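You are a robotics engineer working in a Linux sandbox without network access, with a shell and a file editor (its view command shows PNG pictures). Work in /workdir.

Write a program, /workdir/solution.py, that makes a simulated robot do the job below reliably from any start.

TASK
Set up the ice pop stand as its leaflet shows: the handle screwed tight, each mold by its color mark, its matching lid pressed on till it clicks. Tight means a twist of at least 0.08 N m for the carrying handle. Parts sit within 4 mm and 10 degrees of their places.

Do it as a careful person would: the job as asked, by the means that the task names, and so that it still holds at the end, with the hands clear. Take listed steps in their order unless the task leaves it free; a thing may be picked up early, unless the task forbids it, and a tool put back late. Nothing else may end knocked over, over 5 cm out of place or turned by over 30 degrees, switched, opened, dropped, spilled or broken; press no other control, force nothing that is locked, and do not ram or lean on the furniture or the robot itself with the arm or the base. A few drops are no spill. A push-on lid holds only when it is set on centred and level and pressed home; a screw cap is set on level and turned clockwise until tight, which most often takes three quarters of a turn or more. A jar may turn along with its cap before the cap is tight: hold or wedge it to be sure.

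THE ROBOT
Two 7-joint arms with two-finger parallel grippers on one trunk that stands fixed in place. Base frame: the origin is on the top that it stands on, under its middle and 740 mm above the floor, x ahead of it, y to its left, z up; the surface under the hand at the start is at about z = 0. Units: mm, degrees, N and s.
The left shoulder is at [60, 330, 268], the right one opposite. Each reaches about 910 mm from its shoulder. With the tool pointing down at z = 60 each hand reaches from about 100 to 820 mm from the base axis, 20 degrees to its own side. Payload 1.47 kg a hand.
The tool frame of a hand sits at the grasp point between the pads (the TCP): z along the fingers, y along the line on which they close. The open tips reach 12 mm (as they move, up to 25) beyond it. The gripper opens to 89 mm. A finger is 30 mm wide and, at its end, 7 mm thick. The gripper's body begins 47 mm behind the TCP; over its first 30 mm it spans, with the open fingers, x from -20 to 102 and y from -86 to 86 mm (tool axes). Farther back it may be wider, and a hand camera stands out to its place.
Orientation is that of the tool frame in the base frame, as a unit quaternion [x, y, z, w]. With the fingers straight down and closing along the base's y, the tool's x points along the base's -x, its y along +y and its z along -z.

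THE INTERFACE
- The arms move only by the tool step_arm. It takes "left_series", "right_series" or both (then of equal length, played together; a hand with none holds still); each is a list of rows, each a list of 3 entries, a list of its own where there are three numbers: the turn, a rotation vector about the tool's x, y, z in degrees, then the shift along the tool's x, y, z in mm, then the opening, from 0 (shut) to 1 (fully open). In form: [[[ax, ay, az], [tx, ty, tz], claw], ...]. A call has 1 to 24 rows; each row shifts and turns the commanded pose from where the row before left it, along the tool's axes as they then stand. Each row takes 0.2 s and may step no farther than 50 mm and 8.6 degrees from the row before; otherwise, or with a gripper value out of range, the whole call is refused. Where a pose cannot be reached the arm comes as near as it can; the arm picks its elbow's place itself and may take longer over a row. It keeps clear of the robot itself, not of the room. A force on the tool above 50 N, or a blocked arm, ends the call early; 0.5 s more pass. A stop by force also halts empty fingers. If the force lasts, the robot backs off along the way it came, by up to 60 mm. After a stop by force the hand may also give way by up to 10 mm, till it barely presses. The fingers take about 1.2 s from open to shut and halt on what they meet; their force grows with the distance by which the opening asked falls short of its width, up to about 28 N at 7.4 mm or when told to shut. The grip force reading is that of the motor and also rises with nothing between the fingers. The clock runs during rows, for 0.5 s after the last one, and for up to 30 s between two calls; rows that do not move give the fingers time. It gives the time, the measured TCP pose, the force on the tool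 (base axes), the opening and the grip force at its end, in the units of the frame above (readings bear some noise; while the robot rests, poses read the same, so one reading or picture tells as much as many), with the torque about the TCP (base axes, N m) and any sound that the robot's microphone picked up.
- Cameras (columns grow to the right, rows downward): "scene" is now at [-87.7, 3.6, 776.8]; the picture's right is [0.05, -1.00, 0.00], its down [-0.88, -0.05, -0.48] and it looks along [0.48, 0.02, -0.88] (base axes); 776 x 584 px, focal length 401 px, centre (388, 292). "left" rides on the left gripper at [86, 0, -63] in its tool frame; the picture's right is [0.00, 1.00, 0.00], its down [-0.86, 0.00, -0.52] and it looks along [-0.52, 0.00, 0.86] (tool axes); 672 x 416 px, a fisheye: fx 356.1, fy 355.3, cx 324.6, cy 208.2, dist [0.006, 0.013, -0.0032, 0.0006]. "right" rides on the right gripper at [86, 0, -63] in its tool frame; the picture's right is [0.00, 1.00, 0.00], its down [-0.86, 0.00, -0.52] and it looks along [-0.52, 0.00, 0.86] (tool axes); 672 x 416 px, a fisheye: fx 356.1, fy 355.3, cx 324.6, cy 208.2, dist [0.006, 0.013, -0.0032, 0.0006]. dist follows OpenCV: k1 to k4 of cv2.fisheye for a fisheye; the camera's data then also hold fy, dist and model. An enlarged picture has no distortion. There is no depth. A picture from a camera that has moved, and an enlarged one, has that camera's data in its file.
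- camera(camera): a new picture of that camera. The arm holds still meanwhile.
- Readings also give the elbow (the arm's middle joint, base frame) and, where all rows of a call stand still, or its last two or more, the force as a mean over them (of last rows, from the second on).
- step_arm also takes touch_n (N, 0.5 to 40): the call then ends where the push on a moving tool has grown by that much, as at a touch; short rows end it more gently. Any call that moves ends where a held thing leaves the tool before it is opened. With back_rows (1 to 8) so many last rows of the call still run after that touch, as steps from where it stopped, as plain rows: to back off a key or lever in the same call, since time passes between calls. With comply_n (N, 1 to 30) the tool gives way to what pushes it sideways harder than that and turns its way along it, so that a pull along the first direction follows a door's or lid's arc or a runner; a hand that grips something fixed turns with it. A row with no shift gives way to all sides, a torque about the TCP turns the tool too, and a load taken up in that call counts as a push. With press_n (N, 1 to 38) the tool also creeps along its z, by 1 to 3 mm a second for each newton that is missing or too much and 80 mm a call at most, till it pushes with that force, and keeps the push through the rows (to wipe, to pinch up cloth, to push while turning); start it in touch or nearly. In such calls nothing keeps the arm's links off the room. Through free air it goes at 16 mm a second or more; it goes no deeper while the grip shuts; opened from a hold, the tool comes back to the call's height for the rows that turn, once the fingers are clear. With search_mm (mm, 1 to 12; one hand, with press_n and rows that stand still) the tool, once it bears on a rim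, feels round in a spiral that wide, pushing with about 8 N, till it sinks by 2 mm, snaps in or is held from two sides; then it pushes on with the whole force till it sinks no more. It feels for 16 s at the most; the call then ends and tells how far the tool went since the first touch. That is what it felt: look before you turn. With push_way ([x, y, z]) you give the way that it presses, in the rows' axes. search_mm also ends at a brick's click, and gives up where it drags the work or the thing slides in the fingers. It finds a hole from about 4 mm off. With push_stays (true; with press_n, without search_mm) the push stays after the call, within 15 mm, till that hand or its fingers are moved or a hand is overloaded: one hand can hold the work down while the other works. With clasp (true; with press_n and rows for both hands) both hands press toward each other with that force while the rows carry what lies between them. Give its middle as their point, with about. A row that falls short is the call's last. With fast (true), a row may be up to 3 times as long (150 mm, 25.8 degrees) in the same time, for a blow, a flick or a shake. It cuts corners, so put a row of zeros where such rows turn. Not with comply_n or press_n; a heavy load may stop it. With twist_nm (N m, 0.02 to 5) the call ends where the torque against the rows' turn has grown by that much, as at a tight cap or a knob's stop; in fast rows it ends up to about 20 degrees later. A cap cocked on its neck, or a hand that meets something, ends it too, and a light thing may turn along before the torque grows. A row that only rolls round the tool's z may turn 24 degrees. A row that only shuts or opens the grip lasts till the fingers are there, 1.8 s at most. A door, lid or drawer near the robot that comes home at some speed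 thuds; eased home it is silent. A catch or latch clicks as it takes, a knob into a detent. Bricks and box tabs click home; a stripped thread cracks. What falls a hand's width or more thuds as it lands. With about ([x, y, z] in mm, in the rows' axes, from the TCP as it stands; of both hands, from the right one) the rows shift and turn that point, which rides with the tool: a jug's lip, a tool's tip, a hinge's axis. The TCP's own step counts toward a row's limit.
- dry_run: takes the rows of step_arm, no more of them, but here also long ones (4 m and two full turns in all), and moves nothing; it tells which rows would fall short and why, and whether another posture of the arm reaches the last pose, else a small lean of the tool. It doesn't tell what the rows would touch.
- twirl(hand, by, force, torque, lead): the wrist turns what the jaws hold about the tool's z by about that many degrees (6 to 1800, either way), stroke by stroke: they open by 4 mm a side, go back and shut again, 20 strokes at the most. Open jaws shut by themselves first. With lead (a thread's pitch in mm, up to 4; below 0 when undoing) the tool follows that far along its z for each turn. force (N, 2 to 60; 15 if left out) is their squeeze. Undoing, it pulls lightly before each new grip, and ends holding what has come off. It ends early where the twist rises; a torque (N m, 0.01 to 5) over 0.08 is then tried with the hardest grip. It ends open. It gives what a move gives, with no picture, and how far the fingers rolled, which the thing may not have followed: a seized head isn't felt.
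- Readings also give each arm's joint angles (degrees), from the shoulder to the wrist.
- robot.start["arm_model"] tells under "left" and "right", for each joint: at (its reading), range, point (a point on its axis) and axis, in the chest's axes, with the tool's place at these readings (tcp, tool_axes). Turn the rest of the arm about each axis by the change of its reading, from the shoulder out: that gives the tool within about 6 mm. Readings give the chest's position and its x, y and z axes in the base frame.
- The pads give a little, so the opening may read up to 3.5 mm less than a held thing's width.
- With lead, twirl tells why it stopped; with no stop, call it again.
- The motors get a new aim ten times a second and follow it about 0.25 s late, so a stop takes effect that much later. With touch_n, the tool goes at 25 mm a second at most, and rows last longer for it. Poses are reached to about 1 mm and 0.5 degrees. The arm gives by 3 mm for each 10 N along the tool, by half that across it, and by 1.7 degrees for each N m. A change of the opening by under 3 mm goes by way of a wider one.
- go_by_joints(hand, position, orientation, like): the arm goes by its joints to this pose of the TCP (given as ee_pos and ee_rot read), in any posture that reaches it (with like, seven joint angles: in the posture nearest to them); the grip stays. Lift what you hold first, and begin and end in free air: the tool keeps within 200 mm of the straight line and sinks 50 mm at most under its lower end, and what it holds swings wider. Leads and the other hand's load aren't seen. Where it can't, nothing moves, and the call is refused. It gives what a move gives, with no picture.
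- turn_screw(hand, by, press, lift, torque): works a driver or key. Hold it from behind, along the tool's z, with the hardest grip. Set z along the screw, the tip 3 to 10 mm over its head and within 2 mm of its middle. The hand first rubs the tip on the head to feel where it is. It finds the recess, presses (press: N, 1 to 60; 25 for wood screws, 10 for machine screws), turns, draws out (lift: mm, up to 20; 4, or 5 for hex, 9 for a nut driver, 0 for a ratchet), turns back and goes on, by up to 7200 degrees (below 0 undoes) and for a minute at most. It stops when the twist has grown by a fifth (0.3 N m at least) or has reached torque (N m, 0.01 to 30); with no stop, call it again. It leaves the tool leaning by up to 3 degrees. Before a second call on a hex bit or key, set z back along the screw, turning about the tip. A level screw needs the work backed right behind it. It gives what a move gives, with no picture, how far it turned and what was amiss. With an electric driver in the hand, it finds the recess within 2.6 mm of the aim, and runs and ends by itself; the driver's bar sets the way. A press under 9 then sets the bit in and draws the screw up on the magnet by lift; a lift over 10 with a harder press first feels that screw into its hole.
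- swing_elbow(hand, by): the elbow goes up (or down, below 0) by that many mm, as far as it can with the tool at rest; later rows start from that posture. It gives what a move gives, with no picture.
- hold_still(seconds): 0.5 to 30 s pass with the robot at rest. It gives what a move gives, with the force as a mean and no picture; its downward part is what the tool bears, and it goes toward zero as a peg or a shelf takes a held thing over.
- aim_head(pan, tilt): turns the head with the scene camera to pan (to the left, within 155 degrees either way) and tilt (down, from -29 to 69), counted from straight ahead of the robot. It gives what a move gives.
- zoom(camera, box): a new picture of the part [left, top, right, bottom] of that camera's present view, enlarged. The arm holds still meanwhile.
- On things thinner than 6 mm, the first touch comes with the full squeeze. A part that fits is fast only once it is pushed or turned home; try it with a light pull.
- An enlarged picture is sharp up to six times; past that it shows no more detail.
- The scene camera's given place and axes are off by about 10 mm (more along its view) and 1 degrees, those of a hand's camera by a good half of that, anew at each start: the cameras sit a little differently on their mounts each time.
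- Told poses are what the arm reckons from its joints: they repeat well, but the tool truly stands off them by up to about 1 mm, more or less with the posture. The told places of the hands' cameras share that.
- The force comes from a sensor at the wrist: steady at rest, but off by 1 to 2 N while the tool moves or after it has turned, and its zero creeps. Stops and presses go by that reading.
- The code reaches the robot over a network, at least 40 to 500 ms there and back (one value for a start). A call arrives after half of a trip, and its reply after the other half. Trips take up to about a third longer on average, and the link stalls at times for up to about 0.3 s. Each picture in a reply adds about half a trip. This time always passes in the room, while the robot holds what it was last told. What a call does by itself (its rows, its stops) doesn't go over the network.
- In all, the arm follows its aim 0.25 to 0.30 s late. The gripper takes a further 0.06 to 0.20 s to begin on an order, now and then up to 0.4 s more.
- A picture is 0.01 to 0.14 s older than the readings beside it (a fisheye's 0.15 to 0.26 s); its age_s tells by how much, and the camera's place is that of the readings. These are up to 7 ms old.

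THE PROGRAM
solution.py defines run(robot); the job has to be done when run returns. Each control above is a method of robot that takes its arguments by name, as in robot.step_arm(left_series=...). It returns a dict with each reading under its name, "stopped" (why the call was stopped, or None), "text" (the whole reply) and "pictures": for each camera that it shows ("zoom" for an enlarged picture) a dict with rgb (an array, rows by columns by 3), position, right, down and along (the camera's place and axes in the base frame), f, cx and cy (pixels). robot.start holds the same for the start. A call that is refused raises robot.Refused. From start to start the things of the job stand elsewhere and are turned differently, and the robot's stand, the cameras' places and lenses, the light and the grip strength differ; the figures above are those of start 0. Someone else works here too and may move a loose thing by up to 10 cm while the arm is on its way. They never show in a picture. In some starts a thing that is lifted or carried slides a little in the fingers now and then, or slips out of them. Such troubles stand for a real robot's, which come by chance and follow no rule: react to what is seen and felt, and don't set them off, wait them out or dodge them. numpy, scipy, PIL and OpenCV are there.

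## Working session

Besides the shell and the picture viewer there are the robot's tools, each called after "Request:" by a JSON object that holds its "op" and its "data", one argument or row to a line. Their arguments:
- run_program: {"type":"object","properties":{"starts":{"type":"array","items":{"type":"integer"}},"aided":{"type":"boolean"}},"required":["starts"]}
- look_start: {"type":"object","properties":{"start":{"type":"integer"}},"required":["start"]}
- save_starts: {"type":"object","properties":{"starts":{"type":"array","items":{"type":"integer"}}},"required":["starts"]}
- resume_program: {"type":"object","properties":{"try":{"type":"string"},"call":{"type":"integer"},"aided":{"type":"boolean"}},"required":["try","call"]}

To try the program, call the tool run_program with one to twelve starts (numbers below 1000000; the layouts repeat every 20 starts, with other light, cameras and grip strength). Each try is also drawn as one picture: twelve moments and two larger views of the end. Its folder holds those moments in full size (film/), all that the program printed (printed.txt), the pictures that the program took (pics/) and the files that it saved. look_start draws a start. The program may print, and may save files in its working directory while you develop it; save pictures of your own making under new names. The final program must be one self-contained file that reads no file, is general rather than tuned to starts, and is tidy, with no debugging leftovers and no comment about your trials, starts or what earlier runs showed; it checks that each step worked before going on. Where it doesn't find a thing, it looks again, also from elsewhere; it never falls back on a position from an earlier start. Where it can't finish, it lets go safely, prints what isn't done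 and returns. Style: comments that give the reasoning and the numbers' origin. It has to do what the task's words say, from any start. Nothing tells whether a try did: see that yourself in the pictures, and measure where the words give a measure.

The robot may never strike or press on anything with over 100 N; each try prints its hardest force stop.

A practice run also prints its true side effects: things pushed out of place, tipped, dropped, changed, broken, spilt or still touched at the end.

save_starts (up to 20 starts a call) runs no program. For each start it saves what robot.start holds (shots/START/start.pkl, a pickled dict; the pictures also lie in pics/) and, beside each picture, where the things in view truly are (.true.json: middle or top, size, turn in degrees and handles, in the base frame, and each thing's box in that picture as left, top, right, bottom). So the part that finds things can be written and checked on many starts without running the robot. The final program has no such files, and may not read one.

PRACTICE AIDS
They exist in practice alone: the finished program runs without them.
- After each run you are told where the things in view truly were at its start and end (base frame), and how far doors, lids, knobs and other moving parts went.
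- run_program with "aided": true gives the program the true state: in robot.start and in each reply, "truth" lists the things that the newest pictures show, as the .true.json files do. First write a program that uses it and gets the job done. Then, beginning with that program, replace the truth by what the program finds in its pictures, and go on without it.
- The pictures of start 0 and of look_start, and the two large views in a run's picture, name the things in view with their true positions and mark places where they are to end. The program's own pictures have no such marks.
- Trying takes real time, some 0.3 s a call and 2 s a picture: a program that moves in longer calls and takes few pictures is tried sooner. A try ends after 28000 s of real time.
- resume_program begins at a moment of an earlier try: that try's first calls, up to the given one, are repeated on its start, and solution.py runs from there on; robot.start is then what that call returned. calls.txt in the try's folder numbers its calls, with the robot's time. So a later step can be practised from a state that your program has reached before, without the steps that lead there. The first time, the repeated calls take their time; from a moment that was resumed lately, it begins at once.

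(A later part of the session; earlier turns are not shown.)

```bash
cd /workdir && cat src/70_plan.py
```

```text
# ---------------------------------------------------------------------------
# Choosing grasps
# ---------------------------------------------------------------------------

# Heights along a part: where the pads' middle goes when it is taken by its top end, to be fitted,
# or from the side, which leaves that end free for the other hand.
END_HOLD = {"mold": -6.0, "lid": 29.0, "handle": 137.0}
END_WIDTH = {"mold": 46.0, "lid": 22.0, "handle": 32.0}
SIDE_HOLD = {"mold": -55.0, "lid": -30.0, "handle": 70.0}
SIDE_WIDTH = {"mold": (42.0, 22.0), "lid": (11.0, 3.0), "handle": (12.0, 12.0)}     # along y, along x
# The way into the seat as (outward from the handle, up). It begins above the fitted parts, and a
# lid's plate, which would graze the knob, keeps outward till it is below it.
WAY_IN = {"mold": ((4, 100), (4, 60), (0, SLOT_DEPTH + 10), (0, 3)),
          "lid": ((5, 117), (5, STICK_LENGTH + 8), (3, STICK_LENGTH - 4), (0, 30), (0, 0)),
          "handle": ((0, 70), (0, STUD_HEIGHT + 8), (0, 0))}
AIR = 14.0      # the fingers come this much wider than a part,
WIDE = 18.0     # or this much, to a part in the other hand,
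LOOSE = 7.0     # and let go this much wider: fitted molds are only 20 mm apart
BEST_FIT = 9.0  # the merit of a fitting with 6 mm of room all round and a good view


class Grasp:
    """The tool's pose in a part's frame, the width between the pads, and how little it is liked.
    Its style is "end", "side" or "rough"."""

    def __init__(self, tool, width, cost, style):
        self.tool, self.hold = tool, inverse(tool)
        self.width, self.cost, self.style = width, cost, style
        self.opening = width + (LOOSE if style == "rough" else AIR)


def end_grasps(kind):
    """From the top end. A hand that leans toward its camera keeps its body off the handle, 32 mm
    from the slots, and sees the part better; other leans are for where the arm can't do that."""
    choices = {"handle": itertools.product(range(0, 360, 45), (0,), (0,)),
               "mold": itertools.product((0, 180), (15, 20, 8, 3, -15, -22), (0, 5)),
               "lid": itertools.product((0, 180), (12, 20, 5, 0, -15, -22), (0,))}[kind]
    return [Grasp(shift(z=END_HOLD[kind] + higher) @ pointing_down(yaw, lean) @ shift(z=-PAD_MIDDLE),
                  END_WIDTH[kind], min(0.25 * abs(lean - 14), 4) + 0.2 * higher, "end")
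            for yaw, lean, higher in choices]


def side_grasps(part, floor=-np.inf):
    """From the side; leaning or rolled, they can get by a neighbour."""
    grasps = []
    for side, yaw, lean, roll in itertools.product(range(0, 360, 90), (0, 180), (0, 15, -15, 30, -30, 50, -50),
                                                   (0, 8, -8, 14, -14)):
        width = SIDE_WIDTH[part.kind][side // 90 % 2]
        tool = (shift(z=SIDE_HOLD[part.kind]) @ turn(z=side) @ turn(y=90) @ turn(x=roll) @ pointing_down(yaw, lean)
                @ shift(z=8 - fingertip(width)))
        # The tips reach 8 mm past the axis, or as far as the floor lets them.
        tips = min(lowest(part.pose @ tool @ hand_boxes(opening)[:2]) for opening in (width, width + AIR))
        back = max(0.0, floor + 2.5 - tips) / max(0.5, -(part.pose @ tool)[2, 2])
        if back < 10:
            # With the camera on the side of the top end, it sees the other hand come.
            cost = 0.1 * abs(lean) + 0.25 * abs(roll) + (yaw == 180) + (width < SIDE_WIDTH[part.kind][0])
            grasps.append(Grasp(tool @ shift(z=-back), width, cost, "side"))
    return grasps


def skin(part):
    """Points all over a part's sides, in its own frame, 3 mm apart along it."""
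    rings = [points.reshape(-1, RING, 3) for points in part.shape]
    return np.concatenate([np.linspace(a, b, 2 + int(abs(a[0, 2] - b[0, 2]) / 3)).reshape(-1, 3)
                           for levels in rings for a, b in zip(levels, levels[1:])])


def rough_grasps(part):
    """Anywhere along a part and from any side: only good for getting it out of a tight place."""
    grasps, body = [], skin(part)
    for along, side, yaw, lean, roll in itertools.product(
            np.linspace(body[:, 2].min(), body[:, 2].max(), 9), range(0, 360, 90), (0, 180),
            range(-90, 90, 15), (0, 12, -12)):
        tool = shift(z=along) @ turn(z=side) @ turn(y=90) @ turn(x=roll) @ pointing_down(yaw, lean)
        slant = angle_between((part.pose @ tool)[:3, 2], (0, 0, -1))
        x, y, z = carry(inverse(tool), body).T
        for bite in (26, 18, 13) if slant < 65 else ():
            tips = z[np.abs(x) < 16].min() + bite
            inner, outer = y[(np.abs(x) < 10) & (z < tips - 8)], y[(np.abs(x) < 17) & (z < tips + 5)]
            # Unless its widest place is well inside the pads, they squeeze it out.
            if len(inner) and np.ptp(inner) > np.ptp(outer) - 2:
                width, cost = np.ptp(outer), abs(roll) / 6 + slant / 25 + abs(along - MIDDLES[part.kind]) / 20 + 60 / bite
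                grasps.append(Grasp(tool @ shift(0, outer.min() + width / 2, tips - fingertip(width)), width, cost, "rough"))
    return grasps


def room_between(given, width, grasp):
    """The room between a hand that holds a part and then leaves, and one that comes to a grasp."""
    going = [given @ shift(z=-back) @ hand_boxes(width + air) for back, air in ((0, 0), (0, AIR), (30, AIR))]
    return gap(going, [grasp.tool @ shift(z=-back) @ hand_boxes(grasp.width + air)
                       for back, air in ((50, WIDE), (25, WIDE), (0, WIDE), (0, 0))])


def steepest(tool):
    """The most upright direction along the pads' faces, which is the way to come to a part."""
    way = (0, 0, 1) - tool[2, 1] * tool[:3, 1]
    return way / np.linalg.norm(way)


class Planner(Survey):
    """Picks, among many grasps and poses, those with room round them that the arms can reach."""

    def __init__(self, robot):
        super().__init__(robot)
        self.misses = []    # of each pick or drag that went wrong: where the part's middle was, and the tool's goal

    def outward(self, part):
        return self.stand.pose[:3, 0] * self.seats.get(part.colour, (0,))[0]

    def way_in(self, part, hold, yaw):
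        """The tool's poses on the way into the seat."""
        last = self.seat(part) @ turn(z=yaw) @ inverse(hold)
        return [shift(*(out * self.outward(part) + (0, 0, up))) @ last for out, up in WAY_IN[part.kind]]

    def room_on(self, way, part, hold):
        """The least gap round a hand and its part on the way into the seat, and as it lets go."""
        return self.hand_room([way[0]] + stepped(way[0], way[1:], 10), END_WIDTH[part.kind] + LOOSE,
                              [part, self.base_of(part), self.stand], hold @ part.solid, STAND_TOP)

    def plan_fit(self, arm, part, hold):
        """The best turn of a held part in its seat: (merit, yaw), or None if it is not held for that."""
        pads = carry(inverse(hold), (0, 0, PAD_MIDDLE)) - (0, 0, END_HOLD[part.kind])
        if angle_between(hold[:3, 2], (0, 0, -1)) > 40 or np.abs(pads).max() > 15:
            return None
        options = []
        for yaw in (range(0, 360, 45) if part.kind == "handle" else (0, 180)):
            way = self.way_in(part, hold, yaw)
            room = self.room_on(way, part, hold)
            # From the outer side the camera sees the seat past the handle and the other row.
            facing = way[-1][:3, 0] @ (self.stand.pose[:3, 0] if part.kind == "handle" else self.outward(part))
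            options.append((min(room, 6) + 3 * (abs(facing) if part.kind == "handle" else facing), room, yaw, way))
        for merit, room, yaw, way in sorted(options, key=lambda option: -option[0]):
            if room > 1.5 and self.reach(arm, way):
                return merit, yaw
        return None

    def fittings(self, arm, part):
        """The grasps by the top end with which an arm can fit a part: (merit, grasp), the best first."""
        found = [(self.plan_fit(arm, part, grasp.hold), grasp) for grasp in end_grasps(part.kind)]
        return sorted(((fit[0], grasp) for fit, grasp in found if fit), key=lambda option: -option[0])

    def missed(self, tool):
        """How often it has gone wrong with the tool about there."""
        return sum(distance(tool, goal) < 15 and angle_between(tool[:3, 2], goal[:3, 2]) < 14 for _, goal in self.misses)

    def pick_options(self, part, grasps, floor):
        """Grasps with room to come to them, for each hand: (merit, arm, grasp, way down), the best first."""
        options = []
        for grasp in grasps:
            tool = part.pose @ grasp.tool
            if self.hand_room([tool], grasp.opening, [part], floor=floor) < 1:
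                continue
            for up in (steepest(tool), -tool[:3, 2])[:1 + (grasp.style == "rough")]:
                poses = [shift(*(up * height)) @ tool for height in range(90, -1, -15)]
                room = min(self.hand_room(poses, opening, [part], floor=floor)
                           for opening in (grasp.opening, grasp.width))
                if room > 1:
                    merit = min(room, 9) - grasp.cost + 20 * (grasp.style == "end") - 6 * self.missed(tool)
                    options += [(merit + 0.02 * arm.sign * tool[1, 3], arm, grasp, poses) for arm in self.arms]
                    break
        return sorted(options, key=lambda option: -option[0])

    def plan_pick(self, part):
        """The hand, grasp and way down to take a part with: by its top end if that leads to the seat,
        else by its side, so that the other hand can take that end. None if it is boxed in."""
        fittings = {arm: self.fittings(arm, part) for arm in self.arms}
        if not any(fittings.values()):
            raise Trouble(f"there is no room to fit the {part.name}")
        floor = carry(part.pose, np.concatenate(part.shape))[:, 2].min()
        lifted = np.array([shift(z=up) @ part.pose for up in range(15, 90, 15)])[:, None] @ part.solid
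        grasps = end_grasps(part.kind) + (side_grasps(part, floor) if gap(lifted, self.things([part])) > -3 else [])
        grasps = [grasp for grasp in grasps if angle_between((part.pose @ grasp.tool)[:3, 2], (0, 0, -1)) < 50]
        best, plan = -np.inf, None
        for merit, arm, grasp, poses in self.pick_options(part, grasps, floor):
            if best >= merit + BEST_FIT:
                break
            if grasp.style == "end":
                onward = (more for more, end in fittings[arm] if np.allclose(end.tool, grasp.tool))
            else:
                onward = (more for more, end in fittings[self.other(arm)] if room_between(grasp.tool, grasp.width, end) > 7)
            merit += next(onward, -np.inf)
            if merit > best and self.reach(arm, poses):
                best, plan = merit, (arm, grasp, poses)
        return plan

    def plan_rough_pick(self, part):
        """The same, with any grasp that lifts the part out."""
        floor = min(lowest(part.pose @ part.solid), BOARD_TOP) + 1
        for _, arm, grasp, poses in self.pick_options(part, rough_grasps(part), floor):
            if gap(np.array(poses)[:, None] @ hand_boxes(grasp.opening)[2:], part.pose @ part.solid) > 0:
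                if self.reach(arm, poses):
                    return arm, grasp, poses
        return None

    def openness(self, part, solid):
        """How good a place is for a part's boxes: free all round, short of the boards' rails, and
        not too near the robot or too far out."""
        spot = solid[0, :3, 3]
        astray = np.linalg.norm(spot[:2] - np.clip(spot[:2], (220, -280), (max(260, self.rack[0, 3] - 70), 280)))
        return gap(solid, self.things([part]) + self.leaflet + TRUNK, enough=30.0) - astray / 5

    def plan_drag(self, part):
        """The hand and its way to slide a lying part into the open, with shut fingers pressed on its back."""
        points, solid, things = carry(part.pose, skin(part)), part.pose @ part.solid, self.things([part])
        spot = *part.middle()[:2], points[np.linalg.norm((points - part.middle())[:, :2], axis=1) < 14, 2].max()
        slides = []
        for yaw, length in itertools.product(range(0, 360, 20), (40, 75, 110)):
            slide = shift(*(length * turn(z=yaw)[:3, 0]))
            swept = np.array(stepped(np.eye(4), [slide], 8))[:, None] @ solid
            if gap(swept, things) > min(gap(solid, things), 0) - 2:
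                repeats = sum(np.linalg.norm((goal[:2, 3] - carry(slide, spot)[:2])) < 30 for _, goal in self.misses)
                slides.append((self.openness(part, slide @ solid) - length / 15 - 20 * repeats, slide))
        if angle_between(part.pose[:3, 2], (0, 0, 1)) < 30 or spot[2] - points[:, 2].min() > 60:
            return None     # it would only be knocked over
        for _, slide in sorted(slides, key=lambda option: -option[0])[:12]:
            for lean, yaw in itertools.product((0, 20, -20, 40, -40), range(0, 360, 30)):
                tool = shift(*spot) @ pointing_down(yaw, lean) @ shift(-16 * np.sign(lean), 0, -fingertip(0))
                way = [shift(z=80) @ tool, tool, slide @ tool, shift(z=80) @ slide @ tool]
                if self.hand_room(stepped(way[0], way, 12), 0, [part], floor=0) > 4:
                    for arm in sorted(self.arms, key=lambda arm: -arm.sign * spot[1]):
                        if self.reach(arm, way):
                            return arm, None, way
        return None

    def ways_out(self, arm):
        """Ways to lift a held part from among other things, those first that graze least."""
        part, options = arm.load, []
        axes = [*np.eye(3)[:2], part.pose[:3, 2], arm.pose[:3, 2]]
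        for aside in [np.zeros(3)] + [axis * length for axis in axes for length in (15, -15, 40, -40)]:
            corners = [shift(*aside) @ shift(z=up) @ arm.pose for up in (2, 110)]
            poses = stepped(arm.pose, corners, 10)
            if aside[2] > -2 and self.hand_room(poses, arm.width, [part], floor=0) > -1 and arm.can_go(corners):
                grazing = sum(-gap(pose @ arm.hold @ part.solid, self.things([part]), enough=1.0) for pose in poses)
                options.append((grazing + len(poses) + np.linalg.norm(aside) / 10, corners))
        return [corners for _, corners in sorted(options, key=lambda option: option[0])]

    def plan_rest(self, arm):
        """The way down to where a held part can be left: where it came from, or else on free ground,
        in one of its ways to rest or just as it is held."""
        part, poses = arm.load, []
        spots = sorted(grid(25, 125, 350) + (300, 0, BOARD_TOP), key=lambda spot: abs(spot[1] - 200 * arm.sign) / 20
                       - self.openness(part, np.array([shift(*spot) @ box((-50, 50), (-50, 50), (0, 80))])))
        for spot in spots[:4]:
            poses += [resting(part, spot, way, yaw) for way in RESTING[part.kind] for yaw in range(0, 360, 45)]
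        for spot, lean, yaw in itertools.product(spots[:2], (0, 30, -30), range(0, 360, 90)):
            held = pointing_down(yaw, lean) @ arm.hold
            poses.append(shift(*spot) @ shift(z=-lowest(held @ part.solid)) @ held)
        for pose in ([] if part.home is None else [part.home]) + poses:
            for spin in range(0, 360, 180 if part.colour else 30):
                way = [shift(z=up) @ pose @ turn(z=spin) @ inverse(arm.hold) for up in (90, 45, 0)]
                if (angle_between(way[0][:3, 2], (0, 0, -1)) < 55
                        and self.hand_room(way, arm.width + LOOSE, [part], floor=BOARD_TOP - 3) > 0
                        and self.reach(arm, way)):
                    return way
        raise Trouble(f"there is no room to set the {part.name} down")

    def plan_hold(self, helper, way):
        """The tool's pose on the stand to hold it down, leaning away from the hand that turns the handle."""
        working = self.reach(self.other(helper), way)[-1]
        swept = np.array([way[-1] @ turn(z=roll) for roll in range(0, 360, 15)])[:, None] @ hand_boxes(48)
        options = []
        for end, yaw, lean in itertools.product((1, -1), range(-50, 51, 10), (50, 45, 55)):
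            # The camera is on the upper, inner side; the tips' outer corner touches.
            place = shift(0, 80 * end) @ turn(z=90 * end + yaw) @ pointing_down(0, -lean) @ shift(16, 0, -fingertip(0))
            poses = [shift(z=up) @ self.stand.pose @ place for up in (70, 40, 0)]
            room = min(self.hand_room(poses, 0, [self.stand, self.handle], floor=0), gap(poses[-1] @ hand_boxes(0), swept))
            if room > 3:
                options.append((min(room, 12) - 0.1 * abs(yaw) + 0.05 * helper.sign * poses[0][1, 3], place, poses))
        for _, place, poses in sorted(options, key=lambda option: -option[0]):
            track = self.reach(helper, poses)
            if track and self.arm_room(helper, poses[-1:], track[-1:], way[-1], working) > 3:
                return place
        raise Trouble("there is no room to hold the stand")

    def plan_handover(self, giver):
        """Where a part changes hands: the giver's pose, and the taker's grasp.

        That is by the top end. If the giver has that end but the part has slid, it is taken by
        the side, to be given back.
        """
        part, taker = giver.load, self.other(giver)
        given, options = inverse(giver.hold), []
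        by_the_side = [(-BEST_FIT, grasp) for grasp in side_grasps(part) if grasp.cost < 2]
        for merit, grasp in self.fittings(taker, part) + by_the_side:
            room = room_between(given, giver.width, grasp)
            if room > 3:
                options.append((merit + min(room, 10) / 2 - grasp.cost, grasp))
        # Low and well out to one side, where a part that falls lands on open ground; but farther
        # than 250 mm across, the other arm is too stretched to work.
        sides = [np.clip(self.rack[1, 3] + side * giver.sign, -250, 250) for side in (240, 200, 130)]
        places = sorted(itertools.product((330, 290), set(sides), (150, 200, 250, 300), (0, 25, -25), (0, 15, -15)),
                        key=lambda p: -p[0] / 100 - giver.sign * p[1] / 50 + p[2] / 50 + abs(p[3]) / 10 + abs(p[4]) / 12)
        for _, grasp in sorted(options, key=lambda option: -option[0]):
            # The hands come from above like the arms of a V, each from its own side.
            up, across = -given[:3, 2] - grasp.tool[:3, 2], (grasp.tool[:3, 2] - given[:3, 2]) * giver.sign
            frame = shift(*part.middle(np.eye(4)))
            frame[:3, :3] = np.transpose([v / np.linalg.norm(v) for v in (np.cross(across, up), across, up)])
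            for *spot, yaw, tip in places:
                pose = shift(*spot) @ turn(z=yaw) @ turn(x=tip) @ inverse(frame)
                gives = [pose @ given @ shift(z=-back) for back in (0, 60)]
                takes = [pose @ grasp.tool @ shift(z=-back) for back in (60, 0)]
                if self.hand_room(gives + takes, 60, [part]) < 20:
                    continue
                giving, taking = self.reach(giver, gives), self.reach(taker, takes)
                if (giving and taking and all(map(taker.at_ease, taking))
                        and self.arm_room(taker, takes[:1], taking[:1], gives[0], giving[0]) > 10):
                    return gives[0], grasp
        raise Trouble(f"there is no room to pass the {part.name} over")
```

```bash
cd /workdir && cat src/80_job.py
```

```text
# ---------------------------------------------------------------------------
# The job
# ---------------------------------------------------------------------------

ATTEMPTS = 12           # at one part
FAULTS = Trouble, ValueError, cv2.error     # a picture that can't be worked on is a trouble like any other
DRAG_FORCE = 5.0        # N: well over the 1 to 2 N by which the force reading is off
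THREAD_PITCH = 1.25     # the stud is an M8
TWIST = 0.15            # N m: about twice what counts as tight


class Job(Planner):

    # -- Taking parts

    def fetch(self, part):
        """Take a part up; gives the arm that holds it. If it is boxed in, or each miss calls for
        something new, it is first lifted or dragged out."""
        planners = self.plan_pick, self.plan_pick, self.plan_rough_pick, self.plan_drag
        plans = itertools.cycle(filter(None, (planner(part) for planner in planners)))
        misses = sum(np.linalg.norm(middle - part.middle()) < 30 for middle, _ in self.misses)
        plan = next(itertools.islice(plans, misses, None), None)
        if not plan:
            part.home, part.pose = part.pose, None
            raise Trouble(f"there is no room to take the {part.name}")
        arm, grasp, way = plan
        if not grasp:
            self.drag(part, arm, way)
        else:
            self.pick(part, arm, grasp, way)
            if grasp.style != "rough":
                return arm
            part.home = None
            self.put_back(arm)
        raise Trouble(f"the {part.name} had to be moved into the open first")

    def drag(self, part, arm, way):
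        self.misses.append((part.middle(), way[2]))     # if it stays where it is
        self.retire(self.other(arm))
        self.grip(arm, 0.0)
        self.travel(arm, *way)
        if 3 < self.feel(arm, shift(z=-10) @ way[1], force=3.0) < 20:
            self.play(arm, stepped(arm.pose, [level_with(way[2], arm.pose)], 4), press_n=DRAG_FORCE,
                      push_way=(arm.pose[:3, :3].T @ (0, 0, -1)).tolist())
        part.home, part.pose = way[2] @ inverse(way[1]) @ part.pose, None
        self.move(arm, shift(z=80) @ arm.pose)

    def pick(self, part, arm, grasp, way):
        up = (way[0] - way[-1])[:3, 3] / distance(way[0], way[-1])
        self.retire(self.other(arm))
        self.grip(arm, grasp.opening)
        self.travel(arm, shift(*(85 * up)) @ way[-1], way[-1])
        # Look from above and once more from just over it: someone may have moved it meanwhile.
        part.home = part.pose
        for heights in ((42,), (36, 0)):
            view = self.look(arm, corners_of(part, 20))
            if not self.sight(part, [view], (3, 3, 0.7, 0.1, 0.1, 3), LIKELY if grasp.style == "rough" else FAIR):
                part.pose = None
                raise Trouble(f"the {part.name} is no longer there")
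            if distance(part.pose, part.home) > 6:
                raise Trouble(f"the {part.name} is not quite where it was")
            goal = part.pose @ grasp.tool
            short = self.feel(arm, *[shift(*(height * up)) @ goal for height in heights])
            if short > 5:
                break
        self.misses.append((part.middle(), goal))   # till it is up
        if short > 5 or not self.take(arm, part, grasp) or not self.lift(arm, grasp):
            self.move(arm, shift(*(60 * up)) @ arm.pose)
            raise Trouble(f"the fingers did not get the {part.name} up")
        self.misses = []

    def take(self, arm, part, grasp):
        """Shut the fingers on a part, which centres it; if its width is wrong, open them again."""
        opening = arm.opening
        self.grip(arm, 0.0)
        # In a rough grasp the part may turn its narrow way.
        narrowest = 1.5 if grasp.style == "rough" else max(grasp.width - 4.5, grasp.width / 2)
        if not narrowest < arm.width < grasp.width + 4.5:
            self.grip(arm, opening)
            return False
        hold = inverse(arm.pose) @ part.pose
        arm.load, arm.hold, arm.held_width = part, shift(y=-(hold @ grasp.tool)[1, 3]) @ hold, arm.width
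        return True

    def lift(self, arm, grasp):
        """Lift what has been taken; from a tight place by feel, and if it won't come, let go."""
        if grasp.style != "rough":
            self.move(arm, shift(z=90) @ arm.pose)
            return True
        start = arm.pose
        for corners in self.ways_out(arm)[:4]:
            if self.feel(arm, *corners, force=10.0) < 4:
                return True
            self.feel(arm, start, force=10.0)
        arm.load = None
        self.grip(arm, grasp.opening)
        return False

    def hand_over(self, giver):
        part, taker = giver.load, self.other(giver)
        place, grasp = self.plan_handover(giver)
        self.travel(giver, place, place @ shift(z=-60))
        self.grip(taker, grasp.width + WIDE)
        self.travel(taker, part.pose @ grasp.tool @ shift(z=-60), part.pose @ grasp.tool)
        self.sight_load(giver, [self.look(giver), self.look(taker)])
        goal = part.pose @ grasp.tool
        way = [goal @ shift(z=-back) for back in (50, 25, 0)]
        if gap(np.array(way)[:, None] @ hand_boxes(taker.width), giver.hand()) < 1.5 or not taker.can_go(way):
            raise Trouble(f"the {part.name} has slid in the {giver.side} hand")
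        short = self.feel(taker, *way)
        try:
            self.check_load(giver)
            if short > 5 or not self.take(taker, part, grasp):
                raise Trouble(f"the fingers did not get round the {part.name}")
        except Trouble:
            self.move(taker, taker.pose @ shift(z=-60))
            raise
        giver.load = None
        self.grip(giver, giver.width + AIR)
        self.move(giver, giver.pose @ shift(z=-60))
        self.retire(giver)
        self.check_load(taker)
        return taker

    def settle(self, arm, goal, sideways):
        """Lower a held part the last bit by feel; if it lands on an edge, try to either side of that.
        Tells whether it came down to within 3 mm, or clicked."""
        clicks = self.clicks
        for off in (0, -2.5, 2.5, -5, 5):
            aim = shift(*(off * sideways)) @ goal
            self.feel(arm, shift(z=3) @ arm.pose, shift(z=10) @ aim, shift(z=-5) @ aim, force=5.0, stride=2.0)
            if (arm.pose - goal)[2, 3] < 3 or self.clicks > clicks:
                return True
        return False

    def put_back(self, arm):
        """Set a held part down by feel. It may tip over then, so it has to be found anew."""
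        part = arm.load
        try:
            way = self.plan_rest(arm)
            self.retire(self.other(arm))
            self.travel(arm, *way)
        except Trouble:
            if not arm.load:
                raise
            way = [level_with(arm.pose, shift(z=20))]   # with no way to a better place, straight down
        if self.feel(arm, shift(z=10) @ way[-1]) < 4:
            self.settle(arm, way[-1], way[-1][:3, 0] * (1, 1, 0))
        arm.load, part.home, part.pose = None, part.pose, None
        self.grip(arm, arm.width + AIR)
        self.move(arm, shift(z=90) @ arm.pose)

    def bring(self, arm, way):
        """Carry a part to its way in. Any large turn is made first, beside the stand and the rack."""
        x, y, z = arm.pose[:3, 3]
        if abs(y - self.rack[1, 3]) < 130:
            y = self.rack[1, 3] + 200 * arm.sign
        stops = [pose.copy() for pose in (arm.pose, way[0])]
        for stop in stops:
            stop[:3, 3] = np.clip(x, 260, max(300, self.rack[0, 3] - 100)), y, max(z, way[0][2, 3] - 30)
        for stop, onward in zip(stops, ((), way)) if misturn(*stops) > 25 else ():
            try:
                poses = self.route(arm, stop, onward)
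            except Trouble:
                break
            if distance(arm.pose, stop) > 10 or misturn(arm.pose, stop) > 10:
                if arm.at_ease(arm.follow(poses, arm.joints, spare=0.0)[-1]):
                    self.play(arm, poses)
        self.travel(arm, *way)

    # -- Fitting them

    def line_up(self, arm, yaw):
        """Look at the seat and the held part in one picture; gives the way in as it then is."""
        part = arm.load
        # A mold's own hand sees it nearly end on, where its gloss mirrors what is behind it.
        views = self.side_view(self.other(arm), part) if part.kind == "mold" else []
        view = self.look(arm)
        if not self.sight(self.stand, [view], FLAT):
            raise Trouble("the stand is not where it was")
        self.sight_load(arm, views + [view])
        if part.kind == "lid" and not self.sight(self.base_of(part), [view], (1.5, 1.5, 0.1, 0.3, 0.3, 2), LIKELY):
            raise Trouble(f"the {part.colour} mold is not seen in its slot")
        way = self.way_in(part, arm.hold, yaw)
        if self.room_on(way, part, arm.hold) < 0.5 or not arm.can_go(way[1:]):
            raise Trouble(f"the {part.name} has slid in the {arm.side} hand")
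        return way

    def back_out(self, arm, part, up):
        """Straight up out of the seat, then outward past the handle's knob."""
        self.move(arm, shift(z=30) @ arm.pose, shift(*(6 * self.outward(part) + (0, 0, up))) @ arm.pose)

    def let_go(self, arm):
        """Leave a part in its seat, and look whether it sits there."""
        part, arm.load = arm.load, None
        self.grip(arm, arm.width + LOOSE)
        self.back_out(arm, part, 70)
        part.fitted = self.in_place(part, [self.look(arm)])
        if not part.fitted:
            raise Trouble(f"the {part.name} is not seen in its place")

    def seat_mold(self, arm, yaw):
        mold, way = arm.load, self.line_up(arm, yaw)
        self.ease(arm, *way[:-1])
        entered = self.settle(arm, shift(z=SLOT_DEPTH - 11) @ way[-1], self.outward(mold))
        # Only from deep in its slot does a mold drop home rather than topple.
        if not entered or self.feel(arm, level_with(arm.pose, way[-1]), force=8.0) > 6:
            raise Trouble(f"the {mold.name} stuck on its way into the slot")
        self.let_go(arm)

    def press_lid(self, arm, yaw):
        lid, clicks = arm.load, self.clicks
        # One look, from up high: lower down, the stick's tip is lost against a mold of its colour.
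        way = self.line_up(arm, yaw)
        self.ease(arm, *way[:-1])
        if self.settle(arm, way[-1], self.outward(lid)):
            # A lid that is set on right clicks under a light touch; at 30 N its tab slides in the fingers.
            for force in (10, 16, 22):
                if self.clicks == clicks:
                    self.feel(arm, shift(z=-8) @ arm.pose, force=force, stride=2.0)
        if self.clicks == clicks:
            raise Trouble(f"the {lid.name} did not click")
        self.let_go(arm)

    def hold_stand(self, helper, way):
        """Press on one end of the stand with shut fingers, clear of the other hand's way in."""
        place = self.plan_hold(helper, way)
        self.grip(helper, 0.0)
        self.travel(helper, shift(z=70) @ self.stand.pose @ place, self.stand.pose @ place)
        if not self.sight(self.stand, [self.look(helper)], FLAT):
            raise Trouble("the stand is not where it was")
        self.ease(helper, shift(z=10) @ self.stand.pose @ place)
        if not 2 < self.feel(helper, shift(z=-8) @ self.stand.pose @ place, force=3.0, stride=2.0) < 13:
            raise Trouble("the fingers did not meet the stand")
        self.call("step_arm", **{f"{helper.side}_series": [[[0, 0, 0], [0, 0, 0], 0.0]] * 4}, press_n=10,
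                  push_stays=True, push_way=(helper.pose[:3, :3].T @ (0, 0, -1)).tolist())

    def stud_views(self):
        """The stud and what is just over it, enlarged, from both hands."""
        near = carry(self.stand.pose, grid(1, 1, 1, 1) * (22, 22, 30) + (0, 0, 25))
        views = [self.look(arm, near) for arm in self.arms]
        for view in views:
            self.pin_to_stand(view)
        return views

    def set_on_stud(self, arm, yaw):
        """Lower the socket over the stud; tells whether it went on.

        It has under 1 mm of play, which is about how well a move lands, so this may take a few
        goes. Once on, it sinks 7 mm to where the thread begins.
        """
        handle = arm.load
        self.ease(arm, self.line_up(arm, yaw)[1])
        for go in range(8):
            self.sight_load(arm, self.stud_views())
            way = self.way_in(handle, arm.hold, yaw)
            if distance(arm.pose, way[1]) < 0.6 + 0.3 * go or go == 7:
                self.feel(arm, level_with(arm.pose, way[2]), force=3.0, stride=2.0)
                if (handle.pose - self.stand.pose)[2, 3] < STUD_HEIGHT - 4:
                    return True
            if go < 7:
                self.move(arm, way[1])
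        return False

    def screw_handle(self, arm, yaw):
        handle = arm.load
        on = self.set_on_stud(arm, yaw)
        # The wrist turns about the tool's axis. If the handle has slid off that, and the stud
        # holds it up, take it anew.
        square = shift(z=END_HOLD["handle"] + 4) @ self.stand.pose @ pointing_down(heading(arm.pose) - heading(self.stand.pose))
        square = square @ shift(z=-PAD_MIDDLE)
        slid = np.linalg.norm((square - arm.pose)[:2, 3]) > 2 or misturn(square, arm.pose) > 2
        if slid and not on:
            raise Trouble("the handle did not go onto the stud")
        arm.load, handle.pose = None, self.seat(handle)
        if slid:
            self.grip(arm, END_WIDTH["handle"] + AIR)
            self.move(arm, square)
        for _ in range(4):      # it takes three turns
            stop = self.call("twirl", hand=arm.side, by=720, torque=TWIST, lead=THREAD_PITCH)["stopped"] or ""
            if "torque" in stop:
                break
        arm.opening = arm.width
        seen = self.sight(handle, self.stud_views(), (0.5, 0.5, 2, 0.5, 0.5, 0.1))
        if "torque" in stop and seen and distance(handle.pose, self.stand.pose) < 2.5:
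            handle.pose, handle.fitted = self.seat(handle), True
            self.back_out(arm, handle, 70)
            return
        if stop:    # it has stuck above its seat
            self.call("twirl", hand=arm.side, by=-1440, lead=-THREAD_PITCH)
            self.grip(arm, END_WIDTH["handle"] + AIR)
        raise Trouble("the handle did not screw home")

    # -- The whole

    def fit(self, part):
        """One attempt at a part, from wherever it is now."""
        arm = next((arm for arm in self.arms if arm.load is part), None)
        if not arm:
            if part.pose is None:
                self.hunt(part)
            arm = self.fetch(part)
        for handovers in range(3):
            fitting = self.plan_fit(arm, part, arm.hold)
            if fitting or handovers == 2:
                break
            arm = self.hand_over(arm)
        if not fitting:
            raise Trouble(f"there is no room to fit the {part.name}")
        yaw, helper = fitting[1], self.other(arm)
        try:
            if part is self.handle:
                self.hold_stand(helper, self.way_in(part, arm.hold, yaw))
            self.bring(arm, self.way_in(part, arm.hold, yaw))
            {"handle": self.screw_handle, "mold": self.seat_mold, "lid": self.press_lid}[part.kind](arm, yaw)
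        except Trouble:
            if arm.pose[2, 3] < 230:
                self.back_out(arm, part, 90)
            raise
        finally:
            if helper.pose[2, 3] < 100:
                self.move(helper, shift(z=70) @ helper.pose)

    def persist(self, part):
        """Attempts at a part, with a look round after each trouble."""
        failures = 0    # with the present grip; after three it is given up for a new one
        for attempt in range(ATTEMPTS):
            try:
                if failures >= 3:
                    self.empty_hands()
                    failures = 0
                if attempt:
                    self.look_round()
                self.fit(part)
                return
            except FAULTS as fault:
                print(f"Trouble: {fault}.")
                failures = failures + 1 if any(arm.load for arm in self.arms) else 0
        self.empty_hands()

    def empty_hands(self):
        for arm in self.arms:
            if arm.load:
                self.put_back(arm)

    def assemble(self):
        """The handle, the molds and the lids, in the leaflet's order."""
        for part in self.parts[1:]:
            if not part.fitted and (part.kind != "lid" or self.base_of(part).fitted):
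                self.persist(part)

    def inspect(self):
        """A last look at the whole. A lid in its place shows that its mold is in its own."""
        self.look_round()
        scene = self.look(None, corners_of(self.handle, 100, self.stand.pose))
        for part in self.parts[1:]:
            if part.fitted and not (part.kind == "mold" and self.lids[part.colour].fitted):
                part.fitted = self.in_place(part, [scene])

    def stand_down(self):
        self.empty_hands()
        for arm in self.arms:
            self.retire(arm)


def tried(step, times):
    """Do a step till it ends without a fault, so many times at most; tells whether it did."""
    for _ in range(times):
        try:
            step()
            return True
        except FAULTS as fault:
            print(f"Trouble: {fault}.")
    return False


def run(robot):
    job = Job(robot)
    if tried(job.survey, 4) and tried(job.assemble, 1):
        tried(job.inspect, 2)
    tried(job.stand_down, 3)
    left = [part.name for part in job.parts[1:] if not part.fitted]
    print("Not done: " + ", ".join(left) if left else "All parts are fitted.")
```

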